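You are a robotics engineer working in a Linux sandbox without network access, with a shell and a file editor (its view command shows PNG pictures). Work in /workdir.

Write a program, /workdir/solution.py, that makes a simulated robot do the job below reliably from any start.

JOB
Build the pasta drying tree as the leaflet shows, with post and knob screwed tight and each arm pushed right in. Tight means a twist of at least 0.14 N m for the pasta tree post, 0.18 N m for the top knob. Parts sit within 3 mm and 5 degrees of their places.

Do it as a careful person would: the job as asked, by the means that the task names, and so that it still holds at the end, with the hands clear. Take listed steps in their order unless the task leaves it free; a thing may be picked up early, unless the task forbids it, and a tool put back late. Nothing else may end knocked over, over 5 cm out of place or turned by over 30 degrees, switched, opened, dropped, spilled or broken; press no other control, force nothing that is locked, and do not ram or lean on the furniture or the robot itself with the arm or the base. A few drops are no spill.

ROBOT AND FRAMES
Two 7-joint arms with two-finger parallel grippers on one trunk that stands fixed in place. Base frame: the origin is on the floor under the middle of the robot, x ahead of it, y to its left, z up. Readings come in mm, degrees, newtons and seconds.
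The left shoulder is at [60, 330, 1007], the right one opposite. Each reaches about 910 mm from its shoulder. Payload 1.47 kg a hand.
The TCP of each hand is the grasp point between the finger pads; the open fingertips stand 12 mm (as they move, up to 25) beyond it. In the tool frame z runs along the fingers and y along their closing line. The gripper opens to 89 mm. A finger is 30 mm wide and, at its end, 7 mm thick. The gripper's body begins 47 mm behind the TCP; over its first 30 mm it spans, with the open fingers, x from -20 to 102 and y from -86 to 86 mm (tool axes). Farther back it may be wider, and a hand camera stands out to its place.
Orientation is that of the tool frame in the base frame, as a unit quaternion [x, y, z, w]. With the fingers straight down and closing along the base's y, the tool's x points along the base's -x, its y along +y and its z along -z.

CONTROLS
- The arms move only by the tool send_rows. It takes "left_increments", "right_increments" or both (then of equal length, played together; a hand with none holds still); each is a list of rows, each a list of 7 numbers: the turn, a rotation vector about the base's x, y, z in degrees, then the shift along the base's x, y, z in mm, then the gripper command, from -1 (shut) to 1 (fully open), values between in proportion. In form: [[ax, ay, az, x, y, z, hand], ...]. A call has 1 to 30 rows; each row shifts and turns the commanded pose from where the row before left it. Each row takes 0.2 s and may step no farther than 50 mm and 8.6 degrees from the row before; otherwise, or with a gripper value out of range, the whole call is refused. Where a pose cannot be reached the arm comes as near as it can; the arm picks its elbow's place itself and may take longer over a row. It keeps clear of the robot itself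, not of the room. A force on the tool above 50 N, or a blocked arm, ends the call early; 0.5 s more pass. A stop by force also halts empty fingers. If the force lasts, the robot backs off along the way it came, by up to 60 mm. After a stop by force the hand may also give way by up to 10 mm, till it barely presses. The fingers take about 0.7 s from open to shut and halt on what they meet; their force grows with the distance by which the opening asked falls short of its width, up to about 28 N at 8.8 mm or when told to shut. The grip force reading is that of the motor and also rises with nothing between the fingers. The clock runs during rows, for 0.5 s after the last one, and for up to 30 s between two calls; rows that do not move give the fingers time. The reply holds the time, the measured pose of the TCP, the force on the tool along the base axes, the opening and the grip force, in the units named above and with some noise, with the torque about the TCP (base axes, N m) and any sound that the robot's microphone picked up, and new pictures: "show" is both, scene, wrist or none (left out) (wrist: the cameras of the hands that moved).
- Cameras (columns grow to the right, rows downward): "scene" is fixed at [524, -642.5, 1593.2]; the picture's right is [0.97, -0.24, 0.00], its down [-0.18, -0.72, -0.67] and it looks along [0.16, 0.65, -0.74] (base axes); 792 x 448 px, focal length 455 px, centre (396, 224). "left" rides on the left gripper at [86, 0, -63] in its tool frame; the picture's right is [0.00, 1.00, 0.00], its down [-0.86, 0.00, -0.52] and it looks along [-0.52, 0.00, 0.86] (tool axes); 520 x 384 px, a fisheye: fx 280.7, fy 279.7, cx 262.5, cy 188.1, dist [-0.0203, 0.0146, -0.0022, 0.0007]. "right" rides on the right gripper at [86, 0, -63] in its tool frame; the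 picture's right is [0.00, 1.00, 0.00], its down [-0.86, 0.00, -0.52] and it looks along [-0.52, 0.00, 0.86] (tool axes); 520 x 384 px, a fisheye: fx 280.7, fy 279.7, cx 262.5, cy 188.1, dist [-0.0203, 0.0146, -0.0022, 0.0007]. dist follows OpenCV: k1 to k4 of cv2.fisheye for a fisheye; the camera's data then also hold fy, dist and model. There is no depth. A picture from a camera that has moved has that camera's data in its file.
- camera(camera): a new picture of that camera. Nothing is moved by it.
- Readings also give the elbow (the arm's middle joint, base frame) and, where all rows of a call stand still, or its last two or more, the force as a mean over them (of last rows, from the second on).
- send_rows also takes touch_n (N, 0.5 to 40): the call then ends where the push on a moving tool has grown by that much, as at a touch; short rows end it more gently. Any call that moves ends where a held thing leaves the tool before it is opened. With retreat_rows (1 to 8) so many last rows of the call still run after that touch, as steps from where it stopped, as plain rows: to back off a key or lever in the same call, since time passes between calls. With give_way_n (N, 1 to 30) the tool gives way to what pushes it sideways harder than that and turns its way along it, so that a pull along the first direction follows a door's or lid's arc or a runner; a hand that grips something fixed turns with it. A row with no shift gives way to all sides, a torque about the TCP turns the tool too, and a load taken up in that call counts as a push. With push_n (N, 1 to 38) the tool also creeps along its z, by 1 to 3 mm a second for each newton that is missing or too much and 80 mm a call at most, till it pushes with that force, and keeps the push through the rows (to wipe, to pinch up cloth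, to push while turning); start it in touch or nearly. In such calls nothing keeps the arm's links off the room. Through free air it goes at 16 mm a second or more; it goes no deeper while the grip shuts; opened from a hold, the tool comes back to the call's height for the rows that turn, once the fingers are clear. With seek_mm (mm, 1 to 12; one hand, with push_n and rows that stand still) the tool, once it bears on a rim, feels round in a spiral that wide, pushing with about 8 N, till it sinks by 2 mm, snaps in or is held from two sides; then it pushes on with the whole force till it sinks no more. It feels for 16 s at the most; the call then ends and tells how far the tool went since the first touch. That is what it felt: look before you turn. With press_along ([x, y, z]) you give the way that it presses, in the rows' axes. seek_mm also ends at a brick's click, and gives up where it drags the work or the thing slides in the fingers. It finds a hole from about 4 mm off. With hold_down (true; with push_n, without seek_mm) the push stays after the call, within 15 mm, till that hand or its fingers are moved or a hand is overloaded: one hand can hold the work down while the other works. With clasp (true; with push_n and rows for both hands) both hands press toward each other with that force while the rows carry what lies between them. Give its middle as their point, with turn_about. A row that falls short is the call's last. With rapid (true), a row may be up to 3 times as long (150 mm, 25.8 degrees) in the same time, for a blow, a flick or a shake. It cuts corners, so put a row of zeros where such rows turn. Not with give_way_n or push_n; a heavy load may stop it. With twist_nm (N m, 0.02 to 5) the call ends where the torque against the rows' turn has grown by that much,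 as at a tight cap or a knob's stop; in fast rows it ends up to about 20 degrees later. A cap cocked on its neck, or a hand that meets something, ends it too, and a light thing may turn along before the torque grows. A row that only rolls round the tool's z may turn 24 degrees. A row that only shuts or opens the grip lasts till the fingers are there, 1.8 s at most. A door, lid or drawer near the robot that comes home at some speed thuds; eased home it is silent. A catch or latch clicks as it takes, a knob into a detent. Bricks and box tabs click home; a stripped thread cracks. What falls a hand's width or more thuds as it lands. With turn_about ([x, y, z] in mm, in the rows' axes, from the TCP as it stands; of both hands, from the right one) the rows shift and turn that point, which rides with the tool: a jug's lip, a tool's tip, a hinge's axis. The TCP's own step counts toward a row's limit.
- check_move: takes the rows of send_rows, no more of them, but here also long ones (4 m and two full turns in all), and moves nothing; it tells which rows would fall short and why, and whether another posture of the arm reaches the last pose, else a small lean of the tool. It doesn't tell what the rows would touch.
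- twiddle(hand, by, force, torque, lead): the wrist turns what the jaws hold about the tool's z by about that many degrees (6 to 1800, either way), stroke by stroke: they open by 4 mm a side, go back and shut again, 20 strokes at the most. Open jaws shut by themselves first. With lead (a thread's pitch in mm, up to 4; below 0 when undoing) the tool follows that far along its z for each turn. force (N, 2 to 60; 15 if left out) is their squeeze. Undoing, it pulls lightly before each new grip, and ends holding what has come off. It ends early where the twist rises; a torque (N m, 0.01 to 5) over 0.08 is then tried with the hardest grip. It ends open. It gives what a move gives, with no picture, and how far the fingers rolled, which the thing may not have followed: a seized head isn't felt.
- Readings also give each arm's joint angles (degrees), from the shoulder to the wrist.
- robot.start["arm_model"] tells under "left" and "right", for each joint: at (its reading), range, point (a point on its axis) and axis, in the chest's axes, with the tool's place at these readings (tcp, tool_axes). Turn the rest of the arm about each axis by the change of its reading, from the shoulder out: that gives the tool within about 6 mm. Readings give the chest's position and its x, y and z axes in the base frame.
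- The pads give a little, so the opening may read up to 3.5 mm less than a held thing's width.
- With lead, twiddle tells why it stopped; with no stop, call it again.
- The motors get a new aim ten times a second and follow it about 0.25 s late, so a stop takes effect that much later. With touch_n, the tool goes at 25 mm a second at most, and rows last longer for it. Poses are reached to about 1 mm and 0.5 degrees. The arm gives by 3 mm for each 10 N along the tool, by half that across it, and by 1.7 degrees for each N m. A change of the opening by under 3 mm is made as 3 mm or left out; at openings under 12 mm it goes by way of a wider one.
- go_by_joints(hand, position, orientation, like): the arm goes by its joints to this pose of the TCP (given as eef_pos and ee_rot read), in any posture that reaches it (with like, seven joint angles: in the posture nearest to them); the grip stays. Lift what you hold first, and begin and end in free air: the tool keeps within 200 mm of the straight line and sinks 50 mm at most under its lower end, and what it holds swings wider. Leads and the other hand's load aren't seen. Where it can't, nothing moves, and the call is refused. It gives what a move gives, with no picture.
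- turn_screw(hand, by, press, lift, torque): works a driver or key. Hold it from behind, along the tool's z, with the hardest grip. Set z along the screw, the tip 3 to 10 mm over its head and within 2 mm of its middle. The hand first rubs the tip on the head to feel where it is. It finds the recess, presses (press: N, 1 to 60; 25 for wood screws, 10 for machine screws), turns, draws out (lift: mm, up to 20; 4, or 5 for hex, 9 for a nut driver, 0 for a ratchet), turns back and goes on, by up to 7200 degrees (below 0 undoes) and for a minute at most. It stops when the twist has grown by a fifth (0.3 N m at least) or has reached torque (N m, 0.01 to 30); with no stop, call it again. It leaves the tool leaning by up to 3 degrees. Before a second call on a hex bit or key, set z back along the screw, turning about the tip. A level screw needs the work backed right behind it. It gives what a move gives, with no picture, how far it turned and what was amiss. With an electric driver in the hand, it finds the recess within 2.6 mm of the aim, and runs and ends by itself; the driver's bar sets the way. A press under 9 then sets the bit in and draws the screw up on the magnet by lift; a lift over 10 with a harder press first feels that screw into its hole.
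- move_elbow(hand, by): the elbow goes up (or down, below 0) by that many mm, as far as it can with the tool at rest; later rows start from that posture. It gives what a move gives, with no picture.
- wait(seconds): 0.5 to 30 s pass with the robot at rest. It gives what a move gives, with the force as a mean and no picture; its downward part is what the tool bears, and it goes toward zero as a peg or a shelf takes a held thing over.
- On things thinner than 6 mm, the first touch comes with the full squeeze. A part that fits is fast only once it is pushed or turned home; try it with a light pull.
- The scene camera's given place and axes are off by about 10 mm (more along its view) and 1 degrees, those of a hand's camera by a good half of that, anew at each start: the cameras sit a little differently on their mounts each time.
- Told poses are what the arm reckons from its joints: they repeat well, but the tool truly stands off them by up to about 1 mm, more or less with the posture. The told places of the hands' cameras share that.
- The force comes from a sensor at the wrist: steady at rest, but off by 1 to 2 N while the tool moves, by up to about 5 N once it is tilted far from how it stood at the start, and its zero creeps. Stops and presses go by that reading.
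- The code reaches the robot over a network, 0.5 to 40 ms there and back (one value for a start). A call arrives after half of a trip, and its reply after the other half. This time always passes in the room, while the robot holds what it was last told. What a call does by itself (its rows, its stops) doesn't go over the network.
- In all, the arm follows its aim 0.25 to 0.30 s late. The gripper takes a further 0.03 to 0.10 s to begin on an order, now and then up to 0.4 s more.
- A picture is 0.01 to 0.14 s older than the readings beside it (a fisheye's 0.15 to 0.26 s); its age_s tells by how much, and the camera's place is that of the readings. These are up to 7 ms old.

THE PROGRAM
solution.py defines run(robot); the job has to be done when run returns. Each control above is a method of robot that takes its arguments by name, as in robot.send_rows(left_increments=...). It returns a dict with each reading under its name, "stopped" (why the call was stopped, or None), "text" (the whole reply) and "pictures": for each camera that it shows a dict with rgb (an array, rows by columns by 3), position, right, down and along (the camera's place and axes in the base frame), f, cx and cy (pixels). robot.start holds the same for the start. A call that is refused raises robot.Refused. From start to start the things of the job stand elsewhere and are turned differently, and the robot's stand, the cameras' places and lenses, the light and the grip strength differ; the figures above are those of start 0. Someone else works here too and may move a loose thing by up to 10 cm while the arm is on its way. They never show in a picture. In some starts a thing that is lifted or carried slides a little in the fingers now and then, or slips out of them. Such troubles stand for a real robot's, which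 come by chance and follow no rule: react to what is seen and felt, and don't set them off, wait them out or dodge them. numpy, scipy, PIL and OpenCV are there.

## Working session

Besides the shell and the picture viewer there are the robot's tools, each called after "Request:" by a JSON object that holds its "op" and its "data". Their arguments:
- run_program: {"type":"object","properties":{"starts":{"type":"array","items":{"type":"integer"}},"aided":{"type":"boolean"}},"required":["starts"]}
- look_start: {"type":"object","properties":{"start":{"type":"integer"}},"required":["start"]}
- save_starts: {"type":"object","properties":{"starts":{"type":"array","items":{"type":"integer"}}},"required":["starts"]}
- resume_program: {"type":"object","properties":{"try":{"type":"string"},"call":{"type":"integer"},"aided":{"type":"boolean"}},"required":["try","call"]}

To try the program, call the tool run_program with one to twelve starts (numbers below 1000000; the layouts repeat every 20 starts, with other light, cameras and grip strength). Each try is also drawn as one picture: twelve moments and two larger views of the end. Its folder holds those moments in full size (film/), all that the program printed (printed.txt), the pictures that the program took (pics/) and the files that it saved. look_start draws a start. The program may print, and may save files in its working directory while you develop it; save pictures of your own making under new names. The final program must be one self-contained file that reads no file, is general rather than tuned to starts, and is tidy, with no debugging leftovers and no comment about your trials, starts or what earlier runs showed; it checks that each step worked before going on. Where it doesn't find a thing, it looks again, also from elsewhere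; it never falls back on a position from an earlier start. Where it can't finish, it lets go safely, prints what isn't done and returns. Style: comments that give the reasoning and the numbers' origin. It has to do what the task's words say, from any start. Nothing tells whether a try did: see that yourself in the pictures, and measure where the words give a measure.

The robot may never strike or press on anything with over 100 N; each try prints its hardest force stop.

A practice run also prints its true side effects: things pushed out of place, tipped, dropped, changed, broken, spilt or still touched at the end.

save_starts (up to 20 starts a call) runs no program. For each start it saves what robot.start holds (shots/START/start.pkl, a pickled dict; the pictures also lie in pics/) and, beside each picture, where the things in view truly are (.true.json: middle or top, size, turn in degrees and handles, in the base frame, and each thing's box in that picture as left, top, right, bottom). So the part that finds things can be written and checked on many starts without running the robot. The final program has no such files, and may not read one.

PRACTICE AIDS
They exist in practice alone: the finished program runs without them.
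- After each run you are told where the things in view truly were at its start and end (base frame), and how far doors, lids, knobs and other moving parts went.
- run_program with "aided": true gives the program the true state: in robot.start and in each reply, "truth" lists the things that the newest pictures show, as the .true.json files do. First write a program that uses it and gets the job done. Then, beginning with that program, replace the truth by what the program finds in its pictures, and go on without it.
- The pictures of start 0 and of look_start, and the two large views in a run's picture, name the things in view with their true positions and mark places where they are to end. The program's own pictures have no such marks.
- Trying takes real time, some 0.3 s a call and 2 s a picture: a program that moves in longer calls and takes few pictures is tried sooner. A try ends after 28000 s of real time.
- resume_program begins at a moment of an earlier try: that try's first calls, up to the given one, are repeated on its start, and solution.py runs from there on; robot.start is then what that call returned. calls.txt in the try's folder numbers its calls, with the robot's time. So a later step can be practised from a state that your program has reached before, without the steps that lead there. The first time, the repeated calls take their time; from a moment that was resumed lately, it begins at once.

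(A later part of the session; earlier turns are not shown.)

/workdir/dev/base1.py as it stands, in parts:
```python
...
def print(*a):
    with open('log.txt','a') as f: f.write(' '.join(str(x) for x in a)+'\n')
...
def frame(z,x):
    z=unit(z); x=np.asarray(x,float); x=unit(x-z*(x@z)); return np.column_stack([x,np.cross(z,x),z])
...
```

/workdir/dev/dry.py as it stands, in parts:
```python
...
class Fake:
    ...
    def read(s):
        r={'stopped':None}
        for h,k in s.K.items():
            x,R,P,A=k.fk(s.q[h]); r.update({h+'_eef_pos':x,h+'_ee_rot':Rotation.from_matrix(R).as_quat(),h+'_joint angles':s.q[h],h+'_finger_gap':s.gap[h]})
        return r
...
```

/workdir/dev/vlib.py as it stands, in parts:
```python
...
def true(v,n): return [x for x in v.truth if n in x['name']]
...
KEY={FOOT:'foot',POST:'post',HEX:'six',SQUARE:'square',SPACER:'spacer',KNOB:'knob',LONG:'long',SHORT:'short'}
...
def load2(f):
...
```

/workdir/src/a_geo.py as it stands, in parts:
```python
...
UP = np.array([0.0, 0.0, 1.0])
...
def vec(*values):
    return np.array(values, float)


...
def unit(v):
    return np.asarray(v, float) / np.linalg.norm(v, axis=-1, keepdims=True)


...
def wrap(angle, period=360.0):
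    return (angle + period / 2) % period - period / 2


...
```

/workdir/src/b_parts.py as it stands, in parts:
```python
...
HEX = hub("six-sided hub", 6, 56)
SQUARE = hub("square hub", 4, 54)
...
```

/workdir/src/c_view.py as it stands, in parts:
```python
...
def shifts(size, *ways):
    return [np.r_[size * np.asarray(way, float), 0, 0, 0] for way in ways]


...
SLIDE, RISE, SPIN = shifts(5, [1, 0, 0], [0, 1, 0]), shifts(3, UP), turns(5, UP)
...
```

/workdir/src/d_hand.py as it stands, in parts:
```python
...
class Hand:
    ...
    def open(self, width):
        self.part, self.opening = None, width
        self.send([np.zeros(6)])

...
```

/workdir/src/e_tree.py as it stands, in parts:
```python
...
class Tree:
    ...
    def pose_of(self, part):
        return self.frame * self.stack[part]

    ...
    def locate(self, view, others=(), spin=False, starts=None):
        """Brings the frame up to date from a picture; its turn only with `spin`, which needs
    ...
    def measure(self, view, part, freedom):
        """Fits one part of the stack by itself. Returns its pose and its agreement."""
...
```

```bash
cd /workdir && cat dev/trace.py dev/dry.py dev/res.py dev/mk.sh dev/vlib.py dev/ov.sh dev/st.sh dev/tl.sh dev/dall.sh
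```

```text
# ================================================================ DEV TRACE
import pickle as _pk, sys as _sys, time as _time, traceback as _tb
np.set_printoptions(precision=1, suppress=True, linewidth=220)
KEY={FOOT:'foot',POST:'post',HEX:'six',SQUARE:'square',SPACER:'spacer',KNOB:'knob',LONG:'long',SHORT:'short'}
class T: n=0; truth=None; calls=0; job=None; last=None
def log(*a):
    with open('log.txt','a') as f: f.write(' '.join(('%.2f'%x if isinstance(x,float) else str(x)) for x in a)+'\n')
def _who(skip=('send','move','shift','feel','swing','stir','open','shut_on','look','_send','_look','_move','w','left','<genexpr>')):
    f=_sys._getframe(1); inner=''
    while f.f_code.co_name in skip: 
        if f.f_code.co_name[0]!='_' and f.f_code.co_name!='send': inner=f.f_code.co_name
        f=f.f_back
    return '%s.%s'%(f.f_code.co_name,inner)
def _true(part,p):
    c=[x for x in (T.truth or []) if KEY[part] in x['name']]
    return min(c,key=lambda x:norm(p-x['centre'])) if c else None
_send0=Hand.send
def _send(s,rows,**o):
    try: return _send0(s,rows,**o)
    finally:
        r=s.readings; w=_who()
        if not w.endswith('.look'):
            log('  ',w,s.side[0],'t%d'%r['time'],s.pose.p,'az%.1f'%wrap(facing(s.pose)),'F',s.reading('ft_force'),'Tz%.2f'%s.reading('torque')[2],'g%.1f'%s.gap,'J',*np.int32(s.reading('joint angles')),('STOP '+r['stopped'][:60]) if r.get('stopped') else '', *[l for l in r['text'].split('\n') if 'sound' in l or 'hear' in l or 'short' in l])
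Hand.send=_send
_cam=None
_look0=Hand.look
def _look(s):
    v=_look0(s); T.n+=1; w=_who(('look','_look','sight_tree','w')).split('.')[0]
    v.name='%03d_%s'%(T.n,w); v.truth=T.truth
    tr=T.job.tree
    st=None if tr is None else dict(frame=(tr.frame.p,tr.frame.R),stack={KEY[k]:(p.p,p.R) for k,p in tr.stack.items()},arms={KEY[h]:[i for g,i in tr.arms if g is h] for h in (HEX,SQUARE)})
    _pk.dump(dict(pic=v.picture,last={k:x for k,x in s.readings.items() if k not in('pictures',)},truth=T.truth,mount=s.mount,tint=s.tint,side=s.side,tree=st,held=(KEY[s.part],s.hold.p,s.hold.R) if s.part else None),open(v.name+'.pkl','wb'))
    log('LOOK',v.name,'t%d'%s.readings['time'],'call',T.calls)
    if s.part:
        p=s.load[0][1]; x=_true(s.part,p.p)
        if x: log('   held-true',p.p-x['centre'],'ztop',x['foot_top_z'],'tilt',x['tilt'],'yaw',x['yaw'])
    on=[x for x in T.truth or [] if x['centre'][2]>800 or 'foot' in x['name']]
    ax=[x for x in on if 'post' in x['name'] and x['tilt'] is not None]
    if on and w not in('take','survey','calibrate'):
        c=vec(*ax[0]['centre']) if ax else None
        log('   TRUE',*[('%s r%.1f z%d y%d;'%(x['name'][:1].upper(),norm((vec(*x['centre'])-c)[:2]),x['centre'][2],x['yaw']) if 'drying' in x['name'] and c is not None else '%s %s y%d t%d;'%(x['name'].replace('pasta tree ','')[:4],np.int32(x['centre']),x['yaw'],x['tilt'])) for x in on])
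    return v
Hand.look=_look
_refit0=refit
def refit(view,part,pose,others=(),*a,**k):
    p,s=_refit0(view,part,pose,others,*a,**k)
    if _sys._getframe(1).f_code.co_name not in('find','<listcomp>'):
        x=_true(part,p.p); log('   refit',part.name,'s',s,'moved',p.p-pose.p,'err',x and p.p-x['centre'])
    return p,s
_find0=find
def find(view,part,*a,**k):
    F=_find0(view,part,*a,**k)
    e=[norm(p.p-_true(part,p.p)['centre']) if _true(part,p.p) else -1 for p in F]
    log('   find',part.name,len(F),np.array(e)); return F
_cal0=calibrate
def calibrate(views,foot):
    r=_cal0(views,foot); x=_true(FOOT,foot.p); log('   CAL',np.round(r[0],2).tolist(),r[1].p,'s',r[2],x and x['centre']); return r
_loc0=Tree.locate
def _loc(s,view,*a,**k):
    f=s.frame; r=_loc0(s,view,*a,**k); x=_true(POST if POST in s.stack else FOOT,f.p); h=_true(HEX,f.p)
    log('   locate',r,'by',(s.frame.p-f.p)[:2],'%.1f'%wrap(s.frame.yaw-f.yaw),'err',x and (s.frame.p-x['centre'])[:2],HEX in s.stack and h and '%.1f'%wrap(s.pose_of(HEX).yaw-h['yaw'],30),'s',agreement(view,s.shape(s.stack),s.frame,s.arm_things()+list(a[0] if a else ()))); return r
Tree.locate=_loc
_fit0=fit
def fit(views,part,pose,*a,**k):
    p,s=_fit0(views,part,pose,*a,**k); w=_sys._getframe(1).f_code.co_name
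    if w=='check_hold': log('   hold',part.name,'d',p.p-pose.p,'pitch %.1f'%(turn_between(pose.R,p.R)@views[0].tool.R[:,1]),'s',s,'prior',agreement(views[0],part,pose))
    if w=='measure':
        x=_true(part,p.p); log('   measure',part.name,'d',p.p-pose.p,'%.1f'%wrap(p.yaw-pose.yaw),'err',x and p.p-x['centre'],'s',s)
    return p,s
_sa0=Job.sight_arm
def _sa(s,hand,hub,hole):
    part=ARM_OF[hub]; r=_sa0(s,hand,hub,hole); x=_true(part,s.tree.arm_pose(hub,hole).p); h=_true(hub,s.tree.frame.p)
    log('   ARM tip',r if r is None else float(r),'true',x and h and norm((vec(*x['centre'])-h['centre'])[:2])-part.length/2); return r
Job.sight_arm=_sa
_re0=Hand.raise_elbow
def _re(s):
    j=s.reading('joint angles'); p=s.pose.p; _re0(s)
    if abs(j[2])>20: log('   elbow',j,s.reading('joint angles'),s.pose.p-p,s.readings['text'][:80].replace('\n',' '))
Hand.raise_elbow=_re
_tp0=Hand.take_posture
def _tp(s,g):
    j=s.reading('joint angles'); t=s.readings['time']; _tp0(s,g)
    if s.readings['time']>t: log('   posture',np.int32(j),np.int32(s.reading('joint angles')),s.pose.p,'dt',s.readings['time']-t,s.readings.get('stopped'))
Hand.take_posture=_tp
_mv0=Hand.move
def _move(s,*goals,**k):
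    tr=T.job.tree
    if tr is not None and len(tr.stack)>1:
        P=surface(tr.things()); path=[s.pose,*goals]; c=[]
        for a,b in zip(path,path[1:]):
            t=np.r_[b.p-a.p,turn_between(a.R,b.R)]
            c+=[clearance(a.nudged(t*u),max(s.opening,s.gap),P) for u in np.linspace(0,1,8)]
        if min(c)<min(c[0],c[-1],15)-1: log('   NEAR',_who(),np.array(c))
    if not all(s.reaches(g) for g in goals): log('   FAR',_who(),goals[-1].p)
    return _mv0(s,*goals,**k)
Hand.move=_move
_si=Setback.__init__
def _setback(s,*a): log('SETBACK',*a); _si(s,*a)
Setback.__init__=_setback
def _step(name):
    f=getattr(Job,name)
    def w(s,*a,**k):
        log('== STEP',name,*[getattr(x,'name',getattr(x,'side',x)) for x in a],'call',T.calls,'t',s.left.readings['time'])
        if s.tree is not None:
            tr=s.tree
            _pk.dump(dict(mounts=[(h.mount,h.tint,h.opening) for h in (s.left,s.right)],trays=[s.trays[h] for h in (s.left,s.right)],frame=(tr.frame.p,tr.frame.R),stack={KEY[k]:(p.p,p.R) for k,p in tr.stack.items()},arms={KEY[h]:[i for g,i in tr.arms if g is h] for h in (HEX,SQUARE)},n=T.n,over=[(v.picture,v.tool.p,v.tool.R,v.gap) for v in s.overviews] if name=='bring_near' else None),open('state_%04d.pk'%T.calls,'wb'))
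        return f(s,*a,**k)
    setattr(Job,name,w)
for _n in ('get_ready','set_post','thread','screw','bring_near','add_arm'): _step(_n)
class _Robot:
    def __init__(s,r): s._r=r; s.start=r.start; s.Refused=r.Refused
    def __getattr__(s,n):
        f=getattr(s._r,n)
        def g(**k):
            T.calls+=1; r=f(**k)
            if n=='camera':
                t=r.get('truth'); T.truth=t.get('things',t) if isinstance(t,dict) else t
            return r
        return g
_ji=Job.__init__
def _jinit(s,r): _ji(s,r); T.job=s
Job.__init__=_jinit
def restore(robot):
    job=Job(robot); d=_pk.loads(STATE); K={v:k for k,v in KEY.items()}
    for h,(m,t,o),tray in zip((job.left,job.right),d['mounts'],d['trays']): h.mount,h.tint,h.opening=m,t,o; job.trays[h]=tray
    job.tree=Tree(Pose(*d['frame'])); job.tree.stack={K[k]:Pose(*p) for k,p in d['stack'].items()}
    job.tree.arms={(K[h],i) for h,a in d['arms'].items() for i in a}; T.n=d['n']
    if d['held']:
        h=getattr(job,d['held'][0]); h.part=K[d['held'][1]]; h.hold=Pose(*d['held'][2:])
    return job
_run0=run
def run(robot):
    t=_time.process_time()
    try: (experiment if 'experiment' in globals() else _run0)(_Robot(robot))
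    except Exception: log(_tb.format_exc()); print(_tb.format_exc()[-400:])
    log('END cpu',_time.process_time()-t,'calls',T.calls)
# kinematic dry run of the real Job code: python dev/dry.py starts... [v]
import sys,pickle,json,glob,os
sys.path.insert(0,'/workdir/dev')
from kin import Kin
exec(''.join(open(f).read() for f in sorted(glob.glob('/workdir/src/*.py'))))
np.set_printoptions(precision=0,suppress=True,linewidth=200)
exec(os.environ.get('SET',''))
KEY={FOOT:'foot',POST:'post',HEX:'six',SQUARE:'square',SPACER:'spacer',KNOB:'knob',LONG:'long',SHORT:'short'}
VERB='v' in sys.argv
def who():
    f=sys._getframe(2)
    while f.f_code.co_name in('send','send_rows','move','shift','feel','swing','open','<genexpr>','play'): f=f.f_back
    return f.f_code.co_name
class Fake:
    class Refused(Exception): pass
    def __init__(s,n):
        st=pickle.load(open(f'/workdir/shots/{n}/start.pkl','rb')); s.K={h:Kin(st,h) for h in(LEFT,RIGHT)}
        s.q={h:np.array(st[h+'_joint angles']) for h in s.K}; s.gap={h:88.8 for h in s.K}; s.start=s.read(); s.job=None; s.stat={}
    def read(s):
        r={'stopped':None}
        for h,k in s.K.items():
            x,R,P,A=k.fk(s.q[h]); r.update({h+'_eef_pos':x,h+'_ee_rot':Rotation.from_matrix(R).as_quat(),h+'_joint angles':s.q[h],h+'_finger_gap':s.gap[h]})
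        return r
    def note(s,key,v,w,q):
        if key not in s.stat or v<s.stat[key][0]: s.stat[key]=(v,w,q.copy())
    def go_by_joints(s,hand,position,orientation,like):
        s.q[hand],e=s.K[hand].ik(np.array(position),Rotation.from_quat(orientation).as_matrix(),like); assert e<1; return s.read()
    def move_elbow(s,hand,by):
        x,R,_,_=s.K[hand].fk(s.q[hand]); q=s.q[hand].copy()
        for _ in range(30): q[2]*=.8; q,e=s.K[hand].ik(x,R,q)
        s.q[hand]=q; return s.read()
    def send_rows(s,turn_about=None,**k):
        h=LEFT if 'left_increments' in k else RIGHT; kin=s.K[h]; q=s.q[h]; x,R,_,_=kin.fk(q); w=who(); hand=getattr(s.job,h)
        rows=np.array(k[h+'_increments']); P=surface(s.job.tree.things()) if s.job.tree else []
        if hand.opening: s.gap[h]=hand.opening
        c=None if turn_about is None else x+turn_about
        for row in rows:
            if not row[:6].any(): continue
            q0=q; n=2
            for _ in range(n):
                Q=turn(row[:3],1/n); R=Q@R; x=x+row[3:6]/n if c is None else c+Q@(x-c)
                q,e=kin.ik(x,R,q,it=6,margin=0)
            X,_,PP,A=kin.fk(q); Jm=np.vstack([np.cross(A,X-PP).T,200*A.T]); tool=Pose(x,R)
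            s.note('err',-e,w,q); s.note('limit',np.minimum(q-kin.rng[:,0],kin.rng[:,1]-q)[[0,1,2,4,5,6]].min(),w,q); s.note('J4',q[3],w,q)
            s.note('sv',np.linalg.svd(Jm)[1][-1],w,q); s.note('speed',-np.abs(q-q0).max(),w,q)
            if len(P):
                s.note('hand',clearance(tool,s.gap[h],P) if w not in('lower','stroke','screw','inspect_','bring_near') else 99,w,q)
                links=np.vstack([np.linspace(PP[3],PP[4],8),np.linspace(PP[4],PP[6],4)])
                s.note('links',np.linalg.norm(links[:,None]-P[::5],axis=2).min()-55,w,q); s.note('linkz',links[:,2].min()-55-740,w,q)
                if hand.part in(LONG,SHORT) and w not in('push','enter'):
                    rod=(tool*hand.hold)(np.outer(np.linspace(hand.part.low,hand.part.high,25),UP)); s.note('rod',np.linalg.norm(rod[:,None]-P,axis=2).min()-5,w,q)
        s.q[h]=q
        if VERB and rows[:,:6].any(): print('     ',w,h[0],x,q)
        return s.read()
def dry(n,seed=None):
    global find,refit,free_spot
    rob=Fake(n); job=rob.job=Job(rob); tr=json.load(open(f'/workdir/shots/{n}/pics/000_scene.true.json'))['things']; loose={}
    rs=np.random.RandomState(seed or 0)
    for p,k in KEY.items():
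        X=[x for x in tr if k in x['name']]
        loose[p]=[lying(x['centre'],x['yaw']+(90 if p is POST else 0)) if p in(POST,LONG,SHORT) else standing(x['centre'],x['yaw']+(90 if p is HEX else 0)) for x in X]
        if not X: return print(n,'lacks',k)
    loose[FOOT][0].p[2]=740
    if loose[POST][0].axis[0]<0: loose[POST][0]=lying(loose[POST][0].p,azimuth_of(-loose[POST][0].axis))
    find=lambda view,kind,count,built: loose[kind]
    refit=lambda view,part,pose:(pose,1)
    gap=(loose[POST][0].p[1]+loose[HEX][0].p[1])/2
    free_spot=lambda *a: vec(max(640,loose[LONG][0].p[0]-80),np.clip(40,gap-35,gap+35),740)
    Hand.look=lambda s:None
    def shut_on(s,w): s.opening=0; rob.gap[s.side]=w; s.readings.update(rob.read()); return True
    Hand.shut_on=shut_on
    def take(s,hand,part,pose,*a):
        r=take0(s,hand,part,pose,*a); loose[part].remove(pose); return r
    Job.take=take
    def calibrate(s,hand):
        foot=loose[FOOT][0]; hand.move(Pose([560,120*hand.sign,1060],lean(0,31)))
        for azimuth,tilt,distance,aside in ((-35,50,300,(0,70)),(0,20,260,(-40,0)),(35,45,300,(0,-70)),(0,45,230,(20,0))):
            azimuth+=hand.bearing(foot.p); hand.move(aimed_at(standing(foot.p,azimuth)(vec(*aside,28)),azimuth,tilt,distance))
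        return foot
    Job.calibrate=calibrate; Job.sight_tree=lambda *a,**k:None; Job.sight_arm=lambda *a:11
    Tree.measure=lambda s,view,part,f:(s.pose_of(part),1); Tree.locate=lambda *a,**k:True
    def lower(s,hand,z): hand.shift((z-hand.load[0][1].p[2])*UP,step=10)
    Job.lower=lower
    def push(s,hand,hub,hole): hand.shift(heading(s.tree.hole_azimuth(hub,hole))*(s.tip(hand,hub,hole)-SEAT)); return True
    Job.push=push
    done=[0]
    def stroke(s,hand,width,degrees,step,twist):
        if done[0]>1500: return 3
        stroke0(s,hand,width,degrees,step,twist); done[0]+=degrees
    Job.stroke=stroke
    worst={}
    for name,step,*a in job.steps():
        rob.stat={}; done[0]=0
        if VERB: print('==',name)
        try: job.tried=None; step(*a)
        except Setback as e: print(n,name,'SETBACK',e,rob.q); job.back_off()
        lim=dict(err=-1,limit=12,J4=35,sv=12,speed=-40,hand=8,links=30,linkz=0,rod=6)
        bad=[f'{k} {v:.0f} {w} {q}' for k,(v,w,q) in rob.stat.items() if v<lim[k]]
        if bad: print(n,name,'|',' | '.join(bad))
take0,stroke0=Job.take,Job.stroke
for n in sys.argv[1:]:
    if n!='v': dry(int(n))
# res.py run look-number experiment.py : dev build that resumes with the program's state at that look (or state call number: sNNN)
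import sys,glob,pickle,subprocess
run,n,exp=sys.argv[1:4]
S=sorted(glob.glob(f'runs/{run}/state_*.pk'))
if n[0]=='s':
    d=pickle.load(open(f'runs/{run}/state_%04d.pk'%int(n[1:]),'rb')); d['held']=None
else:
    d=pickle.load(open(S[0],'rb')); l=pickle.load(open(glob.glob(f'runs/{run}/{n}_*.pkl')[0],'rb'))
    d.update(l['tree']); d['held']=l['held'] and (l['side'],*l['held']); d['n']=int(n)
    d['mounts']=[(m,t,0 if l['held'] and l['side']==h else l['last'][h+'_finger_gap']) for (m,t,o),h in zip(d['mounts'],('left','right'))]
    print([x.strip() for x in open(f'runs/{run}/log.txt') if x.startswith('LOOK '+n)])
open('/tmp/exp.py','w').write('STATE=%r\n'%pickle.dumps(d)+open(exp).read())
subprocess.run(['dev/mk.sh','dev','/tmp/exp.py'])
#!/bin/sh
# mk.sh final | dev [experiment file]
cd /workdir
if [ "$1" = final ]; then cat src/*.py > solution.py; else cat src/*.py dev/trace.py $2 > solution.py; fi
python -m py_compile solution.py && wc -l solution.py
import pickle,glob,sys,time
for _f in ('a_geo','b_parts','c_view'): exec(open('/workdir/src/%s.py'%_f).read())
np.set_printoptions(precision=2,suppress=True,linewidth=200)
TINT={}
def load(f,mount=np.zeros(6),tint=None):
    d=pickle.load(open(f,'rb')); l=d['last']
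    h=min(('left','right'),key=lambda h:norm(np.array(l[h+'_eef_pos'])-d['pic']['position']))
    if isinstance(mount,dict): mount=mount[h]
    if tint is None:
        k=f.rsplit('/',1)[0]+'/c%s0.pkl'%h[0]
        if k not in TINT: TINT[k]=table_tint(load(k,mount,0))
        tint=TINT[k]
    v=View(d['pic'],Pose(l[h+'_eef_pos'],Rotation.from_quat(l[h+'_ee_rot']).as_matrix()),l[h+'_finger_gap'],mount,tint); v.truth=d['truth']; v.hand=h; v.name=f; return v
def true(v,n): return [x for x in v.truth if n in x['name']]
RUNS=sorted(glob.glob('runs/01[67]_start*'),key=lambda s:int(s.split('start')[1]))
MOUNTS=pickle.load(open('dev/mounts.pkl','rb'))
KEY={FOOT:'foot',POST:'post',HEX:'six',SQUARE:'square',SPACER:'spacer',KNOB:'knob',LONG:'long',SHORT:'short'}
def draw(v,things,sc=2,others=(),text=''):
    hidden=v.blind
    im=cv2.resize(v.rgb[...,::-1],None,fx=sc,fy=sc,interpolation=cv2.INTER_CUBIC)
    cs,_=cv2.findContours(cv2.resize(np.uint8(hidden),None,fx=sc,fy=sc),cv2.RETR_LIST,cv2.CHAIN_APPROX_NONE); cv2.drawContours(im,cs,-1,(255,0,255),1)
    for part,pose in things:
        P,W=v.contour(part,pose,[o for o in others if o[1] is not pose])
        if len(P)==0: continue
        px,n,s=v.edges(P,W,2); q=v.project(P); ok=(np.linalg.norm(px-q,axis=1)<0.9)&(s>WEAK_EDGE)
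        for p,o in zip(q,ok): cv2.circle(im,tuple(np.int32(np.round((p+.5)*sc-.5))),1 if sc>2 else 0,(0,255,0) if o else (0,0,255),-1)
    cv2.putText(im,v.name[5:-4]+' '+text,(4,16),0,0.55,(0,255,255),1)
    return im
def sheet(ims,cols,out='v/a.png'):
    h,w=ims[0].shape[:2]; M=np.zeros((h*-(-len(ims)//cols),w*cols,3),np.uint8)
    for k,i in enumerate(ims): M[k//cols*h:k//cols*h+h,k%cols*w:k%cols*w+w]=i
    cv2.imwrite(out,M)
for _f in ('d_hand','e_tree'): exec(open('/workdir/src/%s.py'%_f).read())
PART={v:k for k,v in KEY.items()}
def load2(f):
    f=glob.glob(f+'*.pkl')[0] if not f.endswith('.pkl') else f
    d=pickle.load(open(f,'rb')); l=d['last']; h=d['side']
    v=View(d['pic'],Pose(l[h+'_eef_pos'],Rotation.from_quat(l[h+'_ee_rot']).as_matrix()),l[h+'_finger_gap'],d['mount'],d['tint']); v.truth=d['truth']; v.name=f; v.side=h; v.last=l
    v.tree=None
    if d['tree']:
        t=d['tree']; v.tree=Tree(Pose(*t['frame'])); v.tree.stack={PART[k]:Pose(*p) for k,p in t['stack'].items()}
        v.tree.arms={(PART[h],i) for h,a in t['arms'].items() for i in a}
    v.load=[(PART[d['held'][0]],v.tool*Pose(*d['held'][1:]))] if d['held'] else []
    return v
#!/bin/sh
# ov.sh run... : steps and setbacks, short
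for r in "$@"; do echo "-- $r"; grep -E "STEP|SETBACK|END|Error" /workdir/runs/$r/log.txt | sed 's/== STEP //; s/ t [0-9.]*$//; s/ call /@/; s/SETBACK /!!/; s/six-sided hub/hex/; s/square hub/sq/; s/add_arm left hex/L/; s/add_arm right sq/S/; s/thread //' | tr '\n' ';' | cut -c1-1500; echo; done
#!/bin/sh
# st.sh run step-number : the log of one step
awk -v n=$2 '/== STEP/{c++} c==n' /workdir/runs/$1/log.txt
#!/bin/sh
# tl.sh run lines : the end of a log, short
grep -vE "take.move" /workdir/runs/$1/log.txt | tail -$2 | sed 's/stopped in row/row/; s/ (.* hand): the force on the tool changed/ touch/' | cut -c1-${3:-160}
#!/bin/sh
cd /workdir
(python dev/dry.py 0 1 2 3 4 5 6 7 8 9 > /tmp/d1 2>&1 & python dev/dry.py 10 11 12 13 14 15 16 17 18 19 > /tmp/d2 2>&1; wait)
cat /tmp/d1 /tmp/d2 | wc -l; cat /tmp/d1 /tmp/d2 | sed 's/  */ /g' | cut -c1-170 | head -${1:-25}
```

```bash
cd /workdir && ls runs | tr '\n' ' ' && dev/ov.sh 032_start1 032_start8 && dev/st.sh 032_start8 10 | cut -c1-200 | head -70
```

```text
002_start0 003_start0 004_start0 005_start0 006_start0 007_start0 008_start0 009_start0 010_start0 011_start0 012_start0 013_start0 014_start0 015_start0 016_start1 016_start2 016_start3 016_start4 016_start5 016_start6 017_start10 017_start11 017_start12 017_start13 017_start14 017_start15 017_start16 017_start17 017_start18 017_start7 017_start8 017_start9 018_start0 018_start1 019_start0 020_start1 020_start2 020_start5 020_start6 021_start5 022_start5 023_start1 023_start2 023_start5 023_start6 024_start2 025_start2 026_start2 027_start2 028_start2 029_start2 030_start2 031_start2 032_start1 032_start5 032_start6 032_start8 -- 032_start1
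get_ready@0;set_post@41;screw post 4 0.20@75;bring_near@515;hex@539;spacer@574;sq@618;knob@648;!!the knob didn't go on;knob@691;screw knob 6 0.25@732;L@964;L@1007;!!a long arm isn't seen to be right in;L@1054;!!a long arm isn't seen to be right in;L@1072;!!a long arm isn't seen to be right in;L@1091;!!a long arm isn't seen to be right in;L@1110;!!a long arm isn't seen to be right in;L@1128;!!a long arm isn't seen to be right in;END cpu 21.82 calls 1146;

-- 032_start8
get_ready@0;set_post@38;screw post 4 0.20@77;bring_near@296;hex@313;spacer@346;sq@382;knob@414;screw knob 6 0.25@447;L@666;!!a long arm didn't go in;L@752;L@801;!!a long arm isn't seen to be right in;L@873;!!a long arm isn't seen to be right in;L@890;!!a long arm isn't seen to be right in;L@908;!!a long arm isn't seen to be right in;L@927;!!a long arm isn't seen to be right in;L@946;!!a long arm isn't seen to be right in;END cpu 21.08 calls 965;

== STEP add_arm left six-sided hub call 666 t 871.00
   park.move r t873 [ 540.1 -420.4 1084.9] az-0.1 F [-0.1  0.3 -0.6] Tz-0.05 g46.7 J 14 -22 -23 129 -5 39 -7 
   survey.move l t874 [ 545.7  413.3 1070. ] az0.1 F [-0.6 -0.1 -0.3] Tz0.01 g44.8 J -8 -13 -2 122 4 50 -13 
LOOK 058_survey t875 call 670
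   find long arm 6 [1.  1.6 1.7 1.1 1.3 1.1]
   take.move l t878 [681.5 363.1 829.1] az3.4 F [-0.6 -0.2 -0.4] Tz0.01 g23.7 J -3 26 0 115 -1 12 1 
LOOK 059_take t879 call 673
   refit long arm s 1.00 moved [-1.   0.7  0. ] err [0.7 0.6 0. ]
   take.move l t880 [681.2 364.8 829.7] az3.4 F [-0.6 -0.5 -0.4] Tz0.03 g23.7 J -4 26 0 115 -1 12 1 
   take.move l t881 [680.2 364.1 828.4] az3.4 F [-0.5 -0.3 -0.5] Tz0.02 g23.7 J -4 26 0 115 -1 12 1 
   take.move l t882 [681.3 364.5 829.7] az3.4 F [-0.3 -0.5 -0.2] Tz0.03 g23.7 J -4 26 0 115 -1 12 1 
   take.feel l t884 [681.  364.6 775.4] az3.4 F [-0.6  0.  -0.3] Tz0.01 g23.7 J -3 33 0 115 -1 5 1 
   take.move l t885 [680.9 364.7 774.3] az3.4 F [-0.4 -0.4 -0.6] Tz0.03 g23.7 J -3 33 0 115 -1 5 1 
LOOK 060_take t886 call 680
   refit long arm s 0.93 moved [-0.5  0.3  0. ] err [0.2 0.9 0. ]
   take.shut_on l t887 [680.8 364.7 774.3] az3.4 F [-0.3 -0.4 -0.5] Tz0.03 g9.6 J -3 33 0 115 -1 5 1 
   take.shift l t889 [680.1 365.  829. ] az3.4 F [-0.7 -0.1 -0.6] Tz0.01 g9.6 J -4 26 0 115 -1 12 1 
   pick.move l t891 [ 680.6  364.7 1000.1] az3.5 F [-0.7 -0.2 -0.8] Tz0.01 g9.6 J -4 13 1 103 0 42 0 
   rise.move l t893 [ 680.6  365.  1084.3] az3.5 F [-0.6 -0.2 -0.6] Tz0.01 g9.6 J -4 11 1 91 0 55 0 
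   come_down.move l t897 [614.2 185.8 976.4] az-0.3 F [ 0.1  0.1 -1. ] Tz-0.02 g9.6 J -10 11 6 123 92 62 -50 
LOOK 061_add_arm t898 call 687
   held-true [ 0.5  1.1 -0.6] ztop [967.0, 978.0] tilt 84 yaw 0.00
   TRUE foot [639  49 761] y61 t0; six- [639  48 931] y-61 t0; L r125.7 z973 y0; squa [ 639   49 1002] y-90 t0; spac [639  49 967] y-71 t0; post [639  49 898] y-99 t0; top  [ 639   49 1032] y-68 t0;
   hold long arm d [-2.3  4.6  1.5] pitch 0.2 s 0.54 prior 0.59
   locate True by [1.5 0.8] 2.4 err [1.4 0.7] 3.4 s 0.77
   add_arm.move l t901 [776.8  69.  934.6] az3.4 F [ 0.4  0.2 -0.7] Tz-0.05 g9.6 J 2 43 10 82 94 45 -41 
   enter.move l t902 [766.8  67.  936.8] az1.0 F [ 0.3 -0.2 -0.8] Tz-0.02 g9.6 J 2 42 10 85 95 45 -44 
   enter.move l t903 [767.4  68.4 936. ] az2.5 F [ 0.2  0.  -0.7] Tz-0.02 g9.6 J 2 41 10 85 95 45 -43 
   enter.move l t904 [768.3  67.6 936.5] az1.9 F [ 0.4  0.2 -1.1] Tz-0.06 g9.6 J 2 42 10 84 94 45 -43 
   push.feel l t905 [762.   66.9 937. ] az1.7 F [ 0.5  0.  -1.4] Tz-0.02 g9.6 J 2 41 10 86 95 45 -44 STOP stopped in row 6 (left hand): the force on the tool changed 
   enter.shift l t906 [767.8  67.4 936.9] az1.9 F [ 0.2  0.1 -1.2] Tz-0.01 g9.6 J 2 42 10 84 94 45 -43 
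   enter.move l t907 [767.2  67.2 937.5] az2.2 F [ 0.3  0.  -0.8] Tz-0.03 g9.6 J 2 41 10 85 95 45 -43 
   enter.move l t908 [767.4  67.3 937.8] az4.2 F [ 0.3  0.4 -1. ] Tz-0.06 g9.6 J 2 41 10 85 94 45 -42 
   enter.move l t909 [767.2  68.2 937.6] az1.9 F [ 0.5  0.  -0.9] Tz-0.05 g9.6 J 2 42 10 85 94 45 -43 
   push.feel l t911 [763.   68.2 937.3] az1.7 F [ 1.1  0.  -1. ] Tz-0.05 g9.6 J 2 41 10 86 95 45 -44 STOP stopped in row 6 (left hand): the force on the tool changed 
   enter.shift l t912 [767.1  68.2 937.7] az1.7 F [ 0.5  0.3 -0.7] Tz-0.07 g9.6 J 2 42 10 85 94 45 -43 
   enter.move l t913 [767.9  67.6 934.6] az2.4 F [ 0.2  0.  -0.8] Tz-0.02 g9.6 J 2 42 10 85 95 44 -43 
   enter.move l t914 [767.1  67.9 935.6] az1.9 F [ 0.3  0.1 -1.1] Tz-0.04 g9.6 J 2 42 10 85 95 45 -43 
   enter.move l t915 [767.5  67.1 935. ] az2.2 F [ 0.5  0.1 -0.8] Tz-0.06 g9.6 J 2 42 10 85 95 45 -44 
   push.feel l t916 [761.2  67.1 935.2] az2.5 F [ 0.7 -0.3 -0.9] Tz-0.03 g9.6 J 2 41 11 87 96 45 -45 STOP stopped in row 7 (left hand): the force on the tool changed 
   enter.shift l t917 [767.   67.3 934.4] az2.2 F [ 0.5  0.1 -0.8] Tz-0.06 g9.6 J 2 42 10 85 95 45 -44 
   enter.move l t918 [767.8  66.4 937.1] az2.4 F [ 0.3  0.2 -0.8] Tz-0.05 g9.6 J 2 41 10 85 94 44 -43 
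   push.feel l t920 [761.7  66.  936.7] az2.4 F [ 0.7  0.1 -1.5] Tz-0.06 g9.6 J 2 40 11 87 95 44 -44 STOP stopped in row 6 (left hand): the force on the tool changed 
   enter.shift l t921 [767.3  65.7 936.9] az2.4 F [ 0.1 -0.2 -0.6] Tz0.00 g9.6 J 2 41 10 85 95 44 -43 
   enter.move l t922 [767.1  69.3 936.7] az2.2 F [ 0.2 -0.1 -1.1] Tz-0.01 g9.6 J 2 41 11 85 95 45 -43 
   push.feel l t924 [762.8  69.2 936.9] az2.5 F [ 1.1 -0.3 -0.9] Tz-0.02 g9.6 J 1 41 11 86 95 45 -44 STOP stopped in row 6 (left hand): the force on the tool changed 
   enter.shift l t925 [766.9  68.9 936.8] az2.2 F [ 0.4 -0.5 -0.9] Tz-0.01 g9.6 J 2 41 11 85 95 45 -43 
   enter.move l t926 [767.3  68.  938.7] az2.3 F [ 0.2  0.  -1. ] Tz-0.02 g9.6 J 2 41 10 85 94 45 -42 
   enter.move l t927 [768.   68.2 939.5] az2.2 F [ 0.4 -0.2 -0.9] Tz-0.03 g9.6 J 2 41 11 85 95 45 -43 
   enter.move l t928 [767.5  66.9 939.4] az2.2 F [ 0.5 -0.2 -0.9] Tz-0.05 g9.6 J 2 41 11 85 95 45 -43 
   push.feel l t929 [762.8  67.2 939.6] az2.3 F [ 2.1 -0.1 -1.3] Tz-0.03 g9.6 J 2 40 11 86 95 44 -44 STOP stopped in row 6 (left hand): the force on the tool changed 
   enter.shift l t930 [767.1  67.1 939.2] az3.0 F [ 0.  -0.2 -1.1] Tz0.01 g9.6 J 2 41 11 85 94 45 -42 
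   enter.move l t931 [767.5  68.1 933.3] az2.8 F [ 0.4  0.  -1. ] Tz-0.04 g9.6 J 1 42 11 85 95 45 -43 
   push.feel l t933 [761.9  67.6 933.5] az2.8 F [ 0.7 -0.4 -1. ] Tz-0.01 g9.6 J 1 41 11 86 95 45 -44 STOP stopped in row 6 (left hand): the force on the tool changed 
   enter.shift l t934 [767.5  67.2 933.3] az2.8 F [ 0.3 -0.1 -1. ] Tz-0.03 g9.6 J 2 42 11 85 95 45 -43 
   enter.move l t935 [767.9  66.4 938.4] az1.6 F [ 0.2  0.2 -1. ] Tz-0.04 g9.6 J 2 41 11 85 94 44 -43 
   enter.move l t936 [767.3  66.4 938.8] az3.5 F [ 0.2  0.2 -0.6] Tz-0.04 g9.6 J 2 41 11 85 95 44 -43 
   enter.move l t937 [767.4  66.4 938.8] az1.6 F [ 0.5  0.2 -0.9] Tz-0.07 g9.6 J 2 41 11 85 94 44 -43 
   push.feel l t939 [762.7  66.6 938.9] az1.9 F [ 1.2 -0.2 -1.2] Tz-0.02 g9.6 J 2 41 11 86 95 44 -44 STOP stopped in row 6 (left hand): the force on the tool changed 
   enter.shift l t939 [767.5  66.7 939.1] az1.6 F [ 0.4  0.2 -1. ] Tz-0.05 g9.6 J 2 41 11 85 94 44 -43 
   enter.move l t940 [766.7  68.8 937.7] az2.8 F [ 0.1 -0.2 -0.9] Tz0.01 g9.6 J 1 41 11 85 94 45 -43 
   enter.move l t941 [767.7  69.1 938.9] az1.6 F [ 0.3  0.2 -1. ] Tz-0.05 g9.6 J 1 41 11 85 94 45 -43 
   push.feel l t943 [762.8  69.3 939.5] az1.6 F [ 1.3 -0.2 -1. ] Tz-0.03 g9.6 J 1 40 11 86 95 45 -44 STOP stopped in row 6 (left hand): the force on the tool changed 
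   enter.shift l t944 [766.9  68.2 938.6] az1.6 F [ 0.   0.  -0.8] Tz0.00 g9.6 J 1 41 11 85 95 45 -43 
   enter.move l t945 [768.1  67.3 935.9] az1.6 F [ 0.2  0.  -0.9] Tz-0.02 g9.6 J 2 42 11 85 94 44 -43 
   enter.move l t946 [767.3  66.  934.4] az2.8 F [ 0.5 -0.1 -0.7] Tz-0.05 g9.6 J 1 42 11 85 95 45 -43 
   enter.move l t947 [767.2  66.3 935.6] az3.5 F [ 0.4  0.1 -0.9] Tz-0.06 g9.6 J 2 42 11 85 95 44 -43 
   push.feel l t949 [760.1  66.4 935.1] az3.7 F [-0.1  0.8 -1.3] Tz-0.09 g9.6 J 1 40 11 87 95 44 -44 STOP stopped in row 7 (left hand): the force on the tool changed 
   enter.shift l t950 [768.   66.8 935.9] az3.5 F [ 0.   0.2 -0.8] Tz0.00 g9.6 J 2 42 11 85 94 44 -43 
   enter.move l t951 [767.1  68.9 935.2] az2.8 F [ 0.3 -0.2 -0.9] Tz-0.02 g9.6 J 1 42 11 85 94 45 -43 
```

View /workdir/start0/pics/000_scene.png

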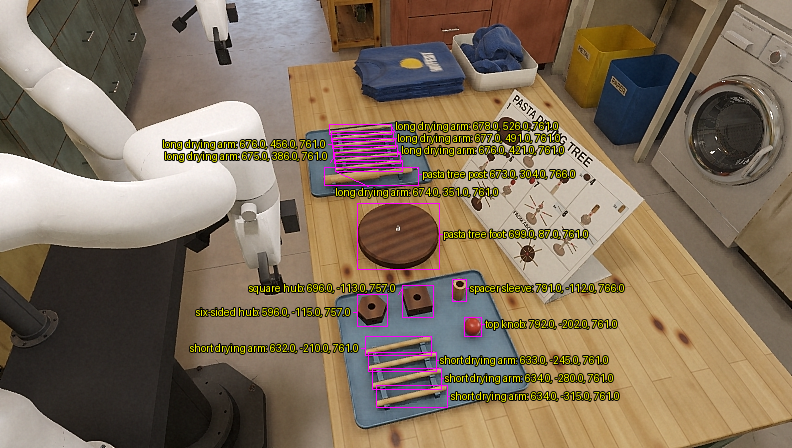

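```bash
cd /workdir && cat > dev/m1.py <<'EOF'
exec(open('/workdir/dev/vlib.py').read())
X,Y=vec(1,0,0),vec(0,1,0)
for run in sorted(glob.glob('runs/032_*')):
    for f in sorted(glob.glob(run+'/*_inspect.pkl')):
        v=load2(f); t=v.tree
        t.locate(v,spin=True)
        part=list(t.stack)[-1]; x=true(v,KEY[part])[0]; side=unit(np.cross(UP,t.frame.p-v.eye.p))
        out=[]
        for fr in (SLIDE+RISE, RISE, RISE+shifts(1,side)):
            p,s=t.measure(v,part,fr+(SPIN if part.sides else [])); out.append('%5.1f(%.2f)'%(p.p[2]-x['centre'][2],s))
        for hub in (HEX,SQUARE):
            if hub in t.stack:
                x=true(v,KEY[hub])[0]
                out.append(KEY[hub]+' model %.1f'%wrap(t.pose_of(hub).yaw-x['yaw'],30))
                for fr in (SPIN,SLIDE+SPIN,SLIDE+RISE+SPIN):
                    p,s=t.measure(v,hub,fr); out.append('%.1f(%.2f)'%(wrap(p.yaw-x['yaw'],30),s))
        print(f[9:20],KEY[part][:4],*out)
EOF
python dev/m1.py
```

```text
start1/015_ post  -0.0(0.82)   1.1(0.83)   1.1(0.83)
start1/039_ post  -4.5(0.87)   0.7(0.84)   0.8(0.83)
start1/040_ post  -2.0(0.84)   0.3(0.83)   0.2(0.82)
start1/042_ post  -5.9(0.85)  -1.0(0.82)   0.9(0.80)
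start1/043_ post  -3.1(0.84)   0.9(0.80)   0.6(0.81)
start1/048_ six  -0.1(0.85)   0.2(0.85)   0.1(0.85) six model -0.9 -0.9(0.85) -0.9(0.85) -0.9(0.85)
start1/053_ spac  -1.2(0.69)  -0.4(0.72)  -0.3(0.70) six model 0.2 0.1(0.84) 0.1(0.86) 0.0(0.86)
start1/058_ squa  -0.2(0.77)   0.3(0.80)   0.1(0.77) six model -0.5 -0.0(0.65) 0.0(0.71) 0.0(0.66) square model -0.7 -0.7(0.77) -0.6(0.78) -0.6(0.77)
start1/063_ knob 257.3(0.00) 273.7(0.00) 266.0(0.00) six model 2.7 -0.3(0.00) -0.1(0.00) 0.0(0.00) square model -0.5 -0.2(0.90) -0.4(0.91) -0.4(0.91)
start1/064_ knob 272.7(0.00) 270.4(0.00) 267.2(0.00) six model 2.4 -0.0(0.00) -0.0(0.00) -0.1(0.00) square model -0.8 -0.4(0.84) -0.2(0.84) -0.2(0.84)
start1/065_ knob 271.6(0.00) 288.8(0.00) 286.9(0.00) six model 2.7 -0.5(0.00) -0.3(0.00) -0.3(0.00) square model -0.4 -0.3(0.96) -0.3(0.97) -0.3(0.96)
start1/070_ knob  -1.3(0.89)   0.8(0.94)   0.9(0.93) six model 2.8 -0.6(0.60) -0.2(0.60) -0.3(0.61) square model -0.3 -0.2(0.89) -0.2(0.90) -0.3(0.91)
start1/079_ knob  -0.7(0.88)   0.7(1.00)   0.7(0.94) six model 3.1 0.5(0.58) 0.3(0.59) 0.4(0.57) square model -0.0 0.2(0.91) 0.2(0.89) 0.1(0.90)
start5/015_ post  -1.1(0.78)   0.1(0.80)   0.1(0.78)
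start5/026_ post  -0.6(0.76)  -0.4(0.77)  -0.4(0.77)
start5/031_ six   0.5(0.77)  -0.1(0.81)  -0.1(0.79) six model -0.1 -0.1(0.79) -0.3(0.79) -0.2(0.77)
start5/038_ spac  -0.4(0.74)   0.9(0.76)   0.9(0.76) six model -0.3 -0.3(0.84) -0.3(0.84) -0.3(0.84)
start5/043_ squa   6.5(0.63)   0.2(0.69)   0.2(0.69) six model 0.3 -1.5(0.46) -0.5(0.53) -0.8(0.53) square model -0.4 -0.3(0.69) -0.5(0.70) -0.7(0.63)
start5/044_ squa  -0.3(0.82)   0.3(0.82)   0.3(0.82) six model 0.2 1.2(0.67) -0.1(0.73) -0.4(0.73) square model -0.5 -0.6(0.81) -0.5(0.82) -0.5(0.82)
start5/049_ knob   0.2(0.85)   0.9(0.89)   0.9(0.89) six model 0.2 -2.2(0.42) -0.1(0.47) 0.1(0.50) square model 0.5 0.6(0.90) 0.6(0.90) 0.5(0.90)
start5/058_ knob   1.4(0.81)   0.4(0.84)   0.4(0.84) six model -14.5 -13.5(0.25) 11.7(0.35) 10.6(0.34) square model -14.1 -0.4(0.56) 0.1(0.80) 0.1(0.80)
start6/015_ post  -1.3(0.87)   0.5(0.88)   0.5(0.87)
start6/039_ post  -2.2(0.87)  -0.2(0.87)  -0.3(0.87)
start6/041_ post  -0.8(0.68)  -0.1(0.67)  -0.1(0.67)
start6/046_ six  -0.1(0.79)   0.2(0.80)   0.2(0.79) six model 0.6 0.6(0.81) 0.6(0.79) 0.6(0.79)
start6/051_ spac   0.2(0.76)   0.1(0.76)   0.2(0.76) six model 0.1 0.1(0.83) 0.4(0.83) 0.4(0.83)
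start6/056_ squa  -0.4(0.91)   0.0(0.92)   0.0(0.91) six model 0.4 -0.3(0.72) 1.0(0.73) 1.0(0.74) square model 0.3 0.3(0.91) 0.4(0.91) 0.3(0.91)
start6/061_ knob  -0.2(0.81)   1.0(0.75)   0.8(0.78) six model 0.4 -0.0(0.00) 0.5(0.00) 0.5(0.00) square model 0.3 0.4(0.88) 0.5(0.89) 0.4(0.90)
start6/072_ knob   1.0(0.96)   1.2(0.82)   0.9(0.98) six model 0.2 0.2(0.75) 0.1(0.77) -0.2(0.78) square model 0.1 0.1(0.81) 0.1(0.84) 0.0(0.83)
start8/015_ post  -1.8(0.89)   0.1(0.87)  -0.0(0.87)
start8/025_ post  -3.2(0.89)   0.2(0.87)   0.3(0.88)
start8/027_ post  -2.7(0.91)  -0.8(0.90)  -0.9(0.90)
start8/032_ six  -0.3(0.86)  -0.0(0.85)  -0.0(0.86) six model -0.0 -0.1(0.84) -0.3(0.86) -0.3(0.86)
start8/037_ spac   0.3(0.75)  -0.0(0.67)   0.0(0.68) six model 0.4 0.4(0.90) -0.1(0.91) -0.1(0.90)
start8/042_ squa  -0.4(0.93)   0.3(0.93)   0.3(0.91) six model 0.7 -0.1(0.64) 0.1(0.64) -0.1(0.63) square model 0.3 0.3(0.92) 0.2(0.93) 0.2(0.93)
start8/047_ knob  -2.9(0.83)   0.6(0.79)   0.6(0.78) six model 0.7 -0.9(0.55) -0.6(0.58) -0.6(0.57) square model 0.1 0.3(0.88) 0.1(0.88) -0.0(0.89)
start8/056_ knob  -0.7(0.00)   0.8(0.00)   1.2(0.00) six model 1.2 1.1(0.51) 0.2(0.56) 0.1(0.55) square model -0.4 -0.4(0.92) -0.3(0.92) -0.4(0.91)
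start8/057_ knob   1.9(0.79)   1.7(0.76)   1.5(0.82) six model 0.9 1.4(0.65) 1.3(0.65) 1.0(0.64) square model -0.6 -0.6(0.78) -0.6(0.78) -0.5(0.78)
```

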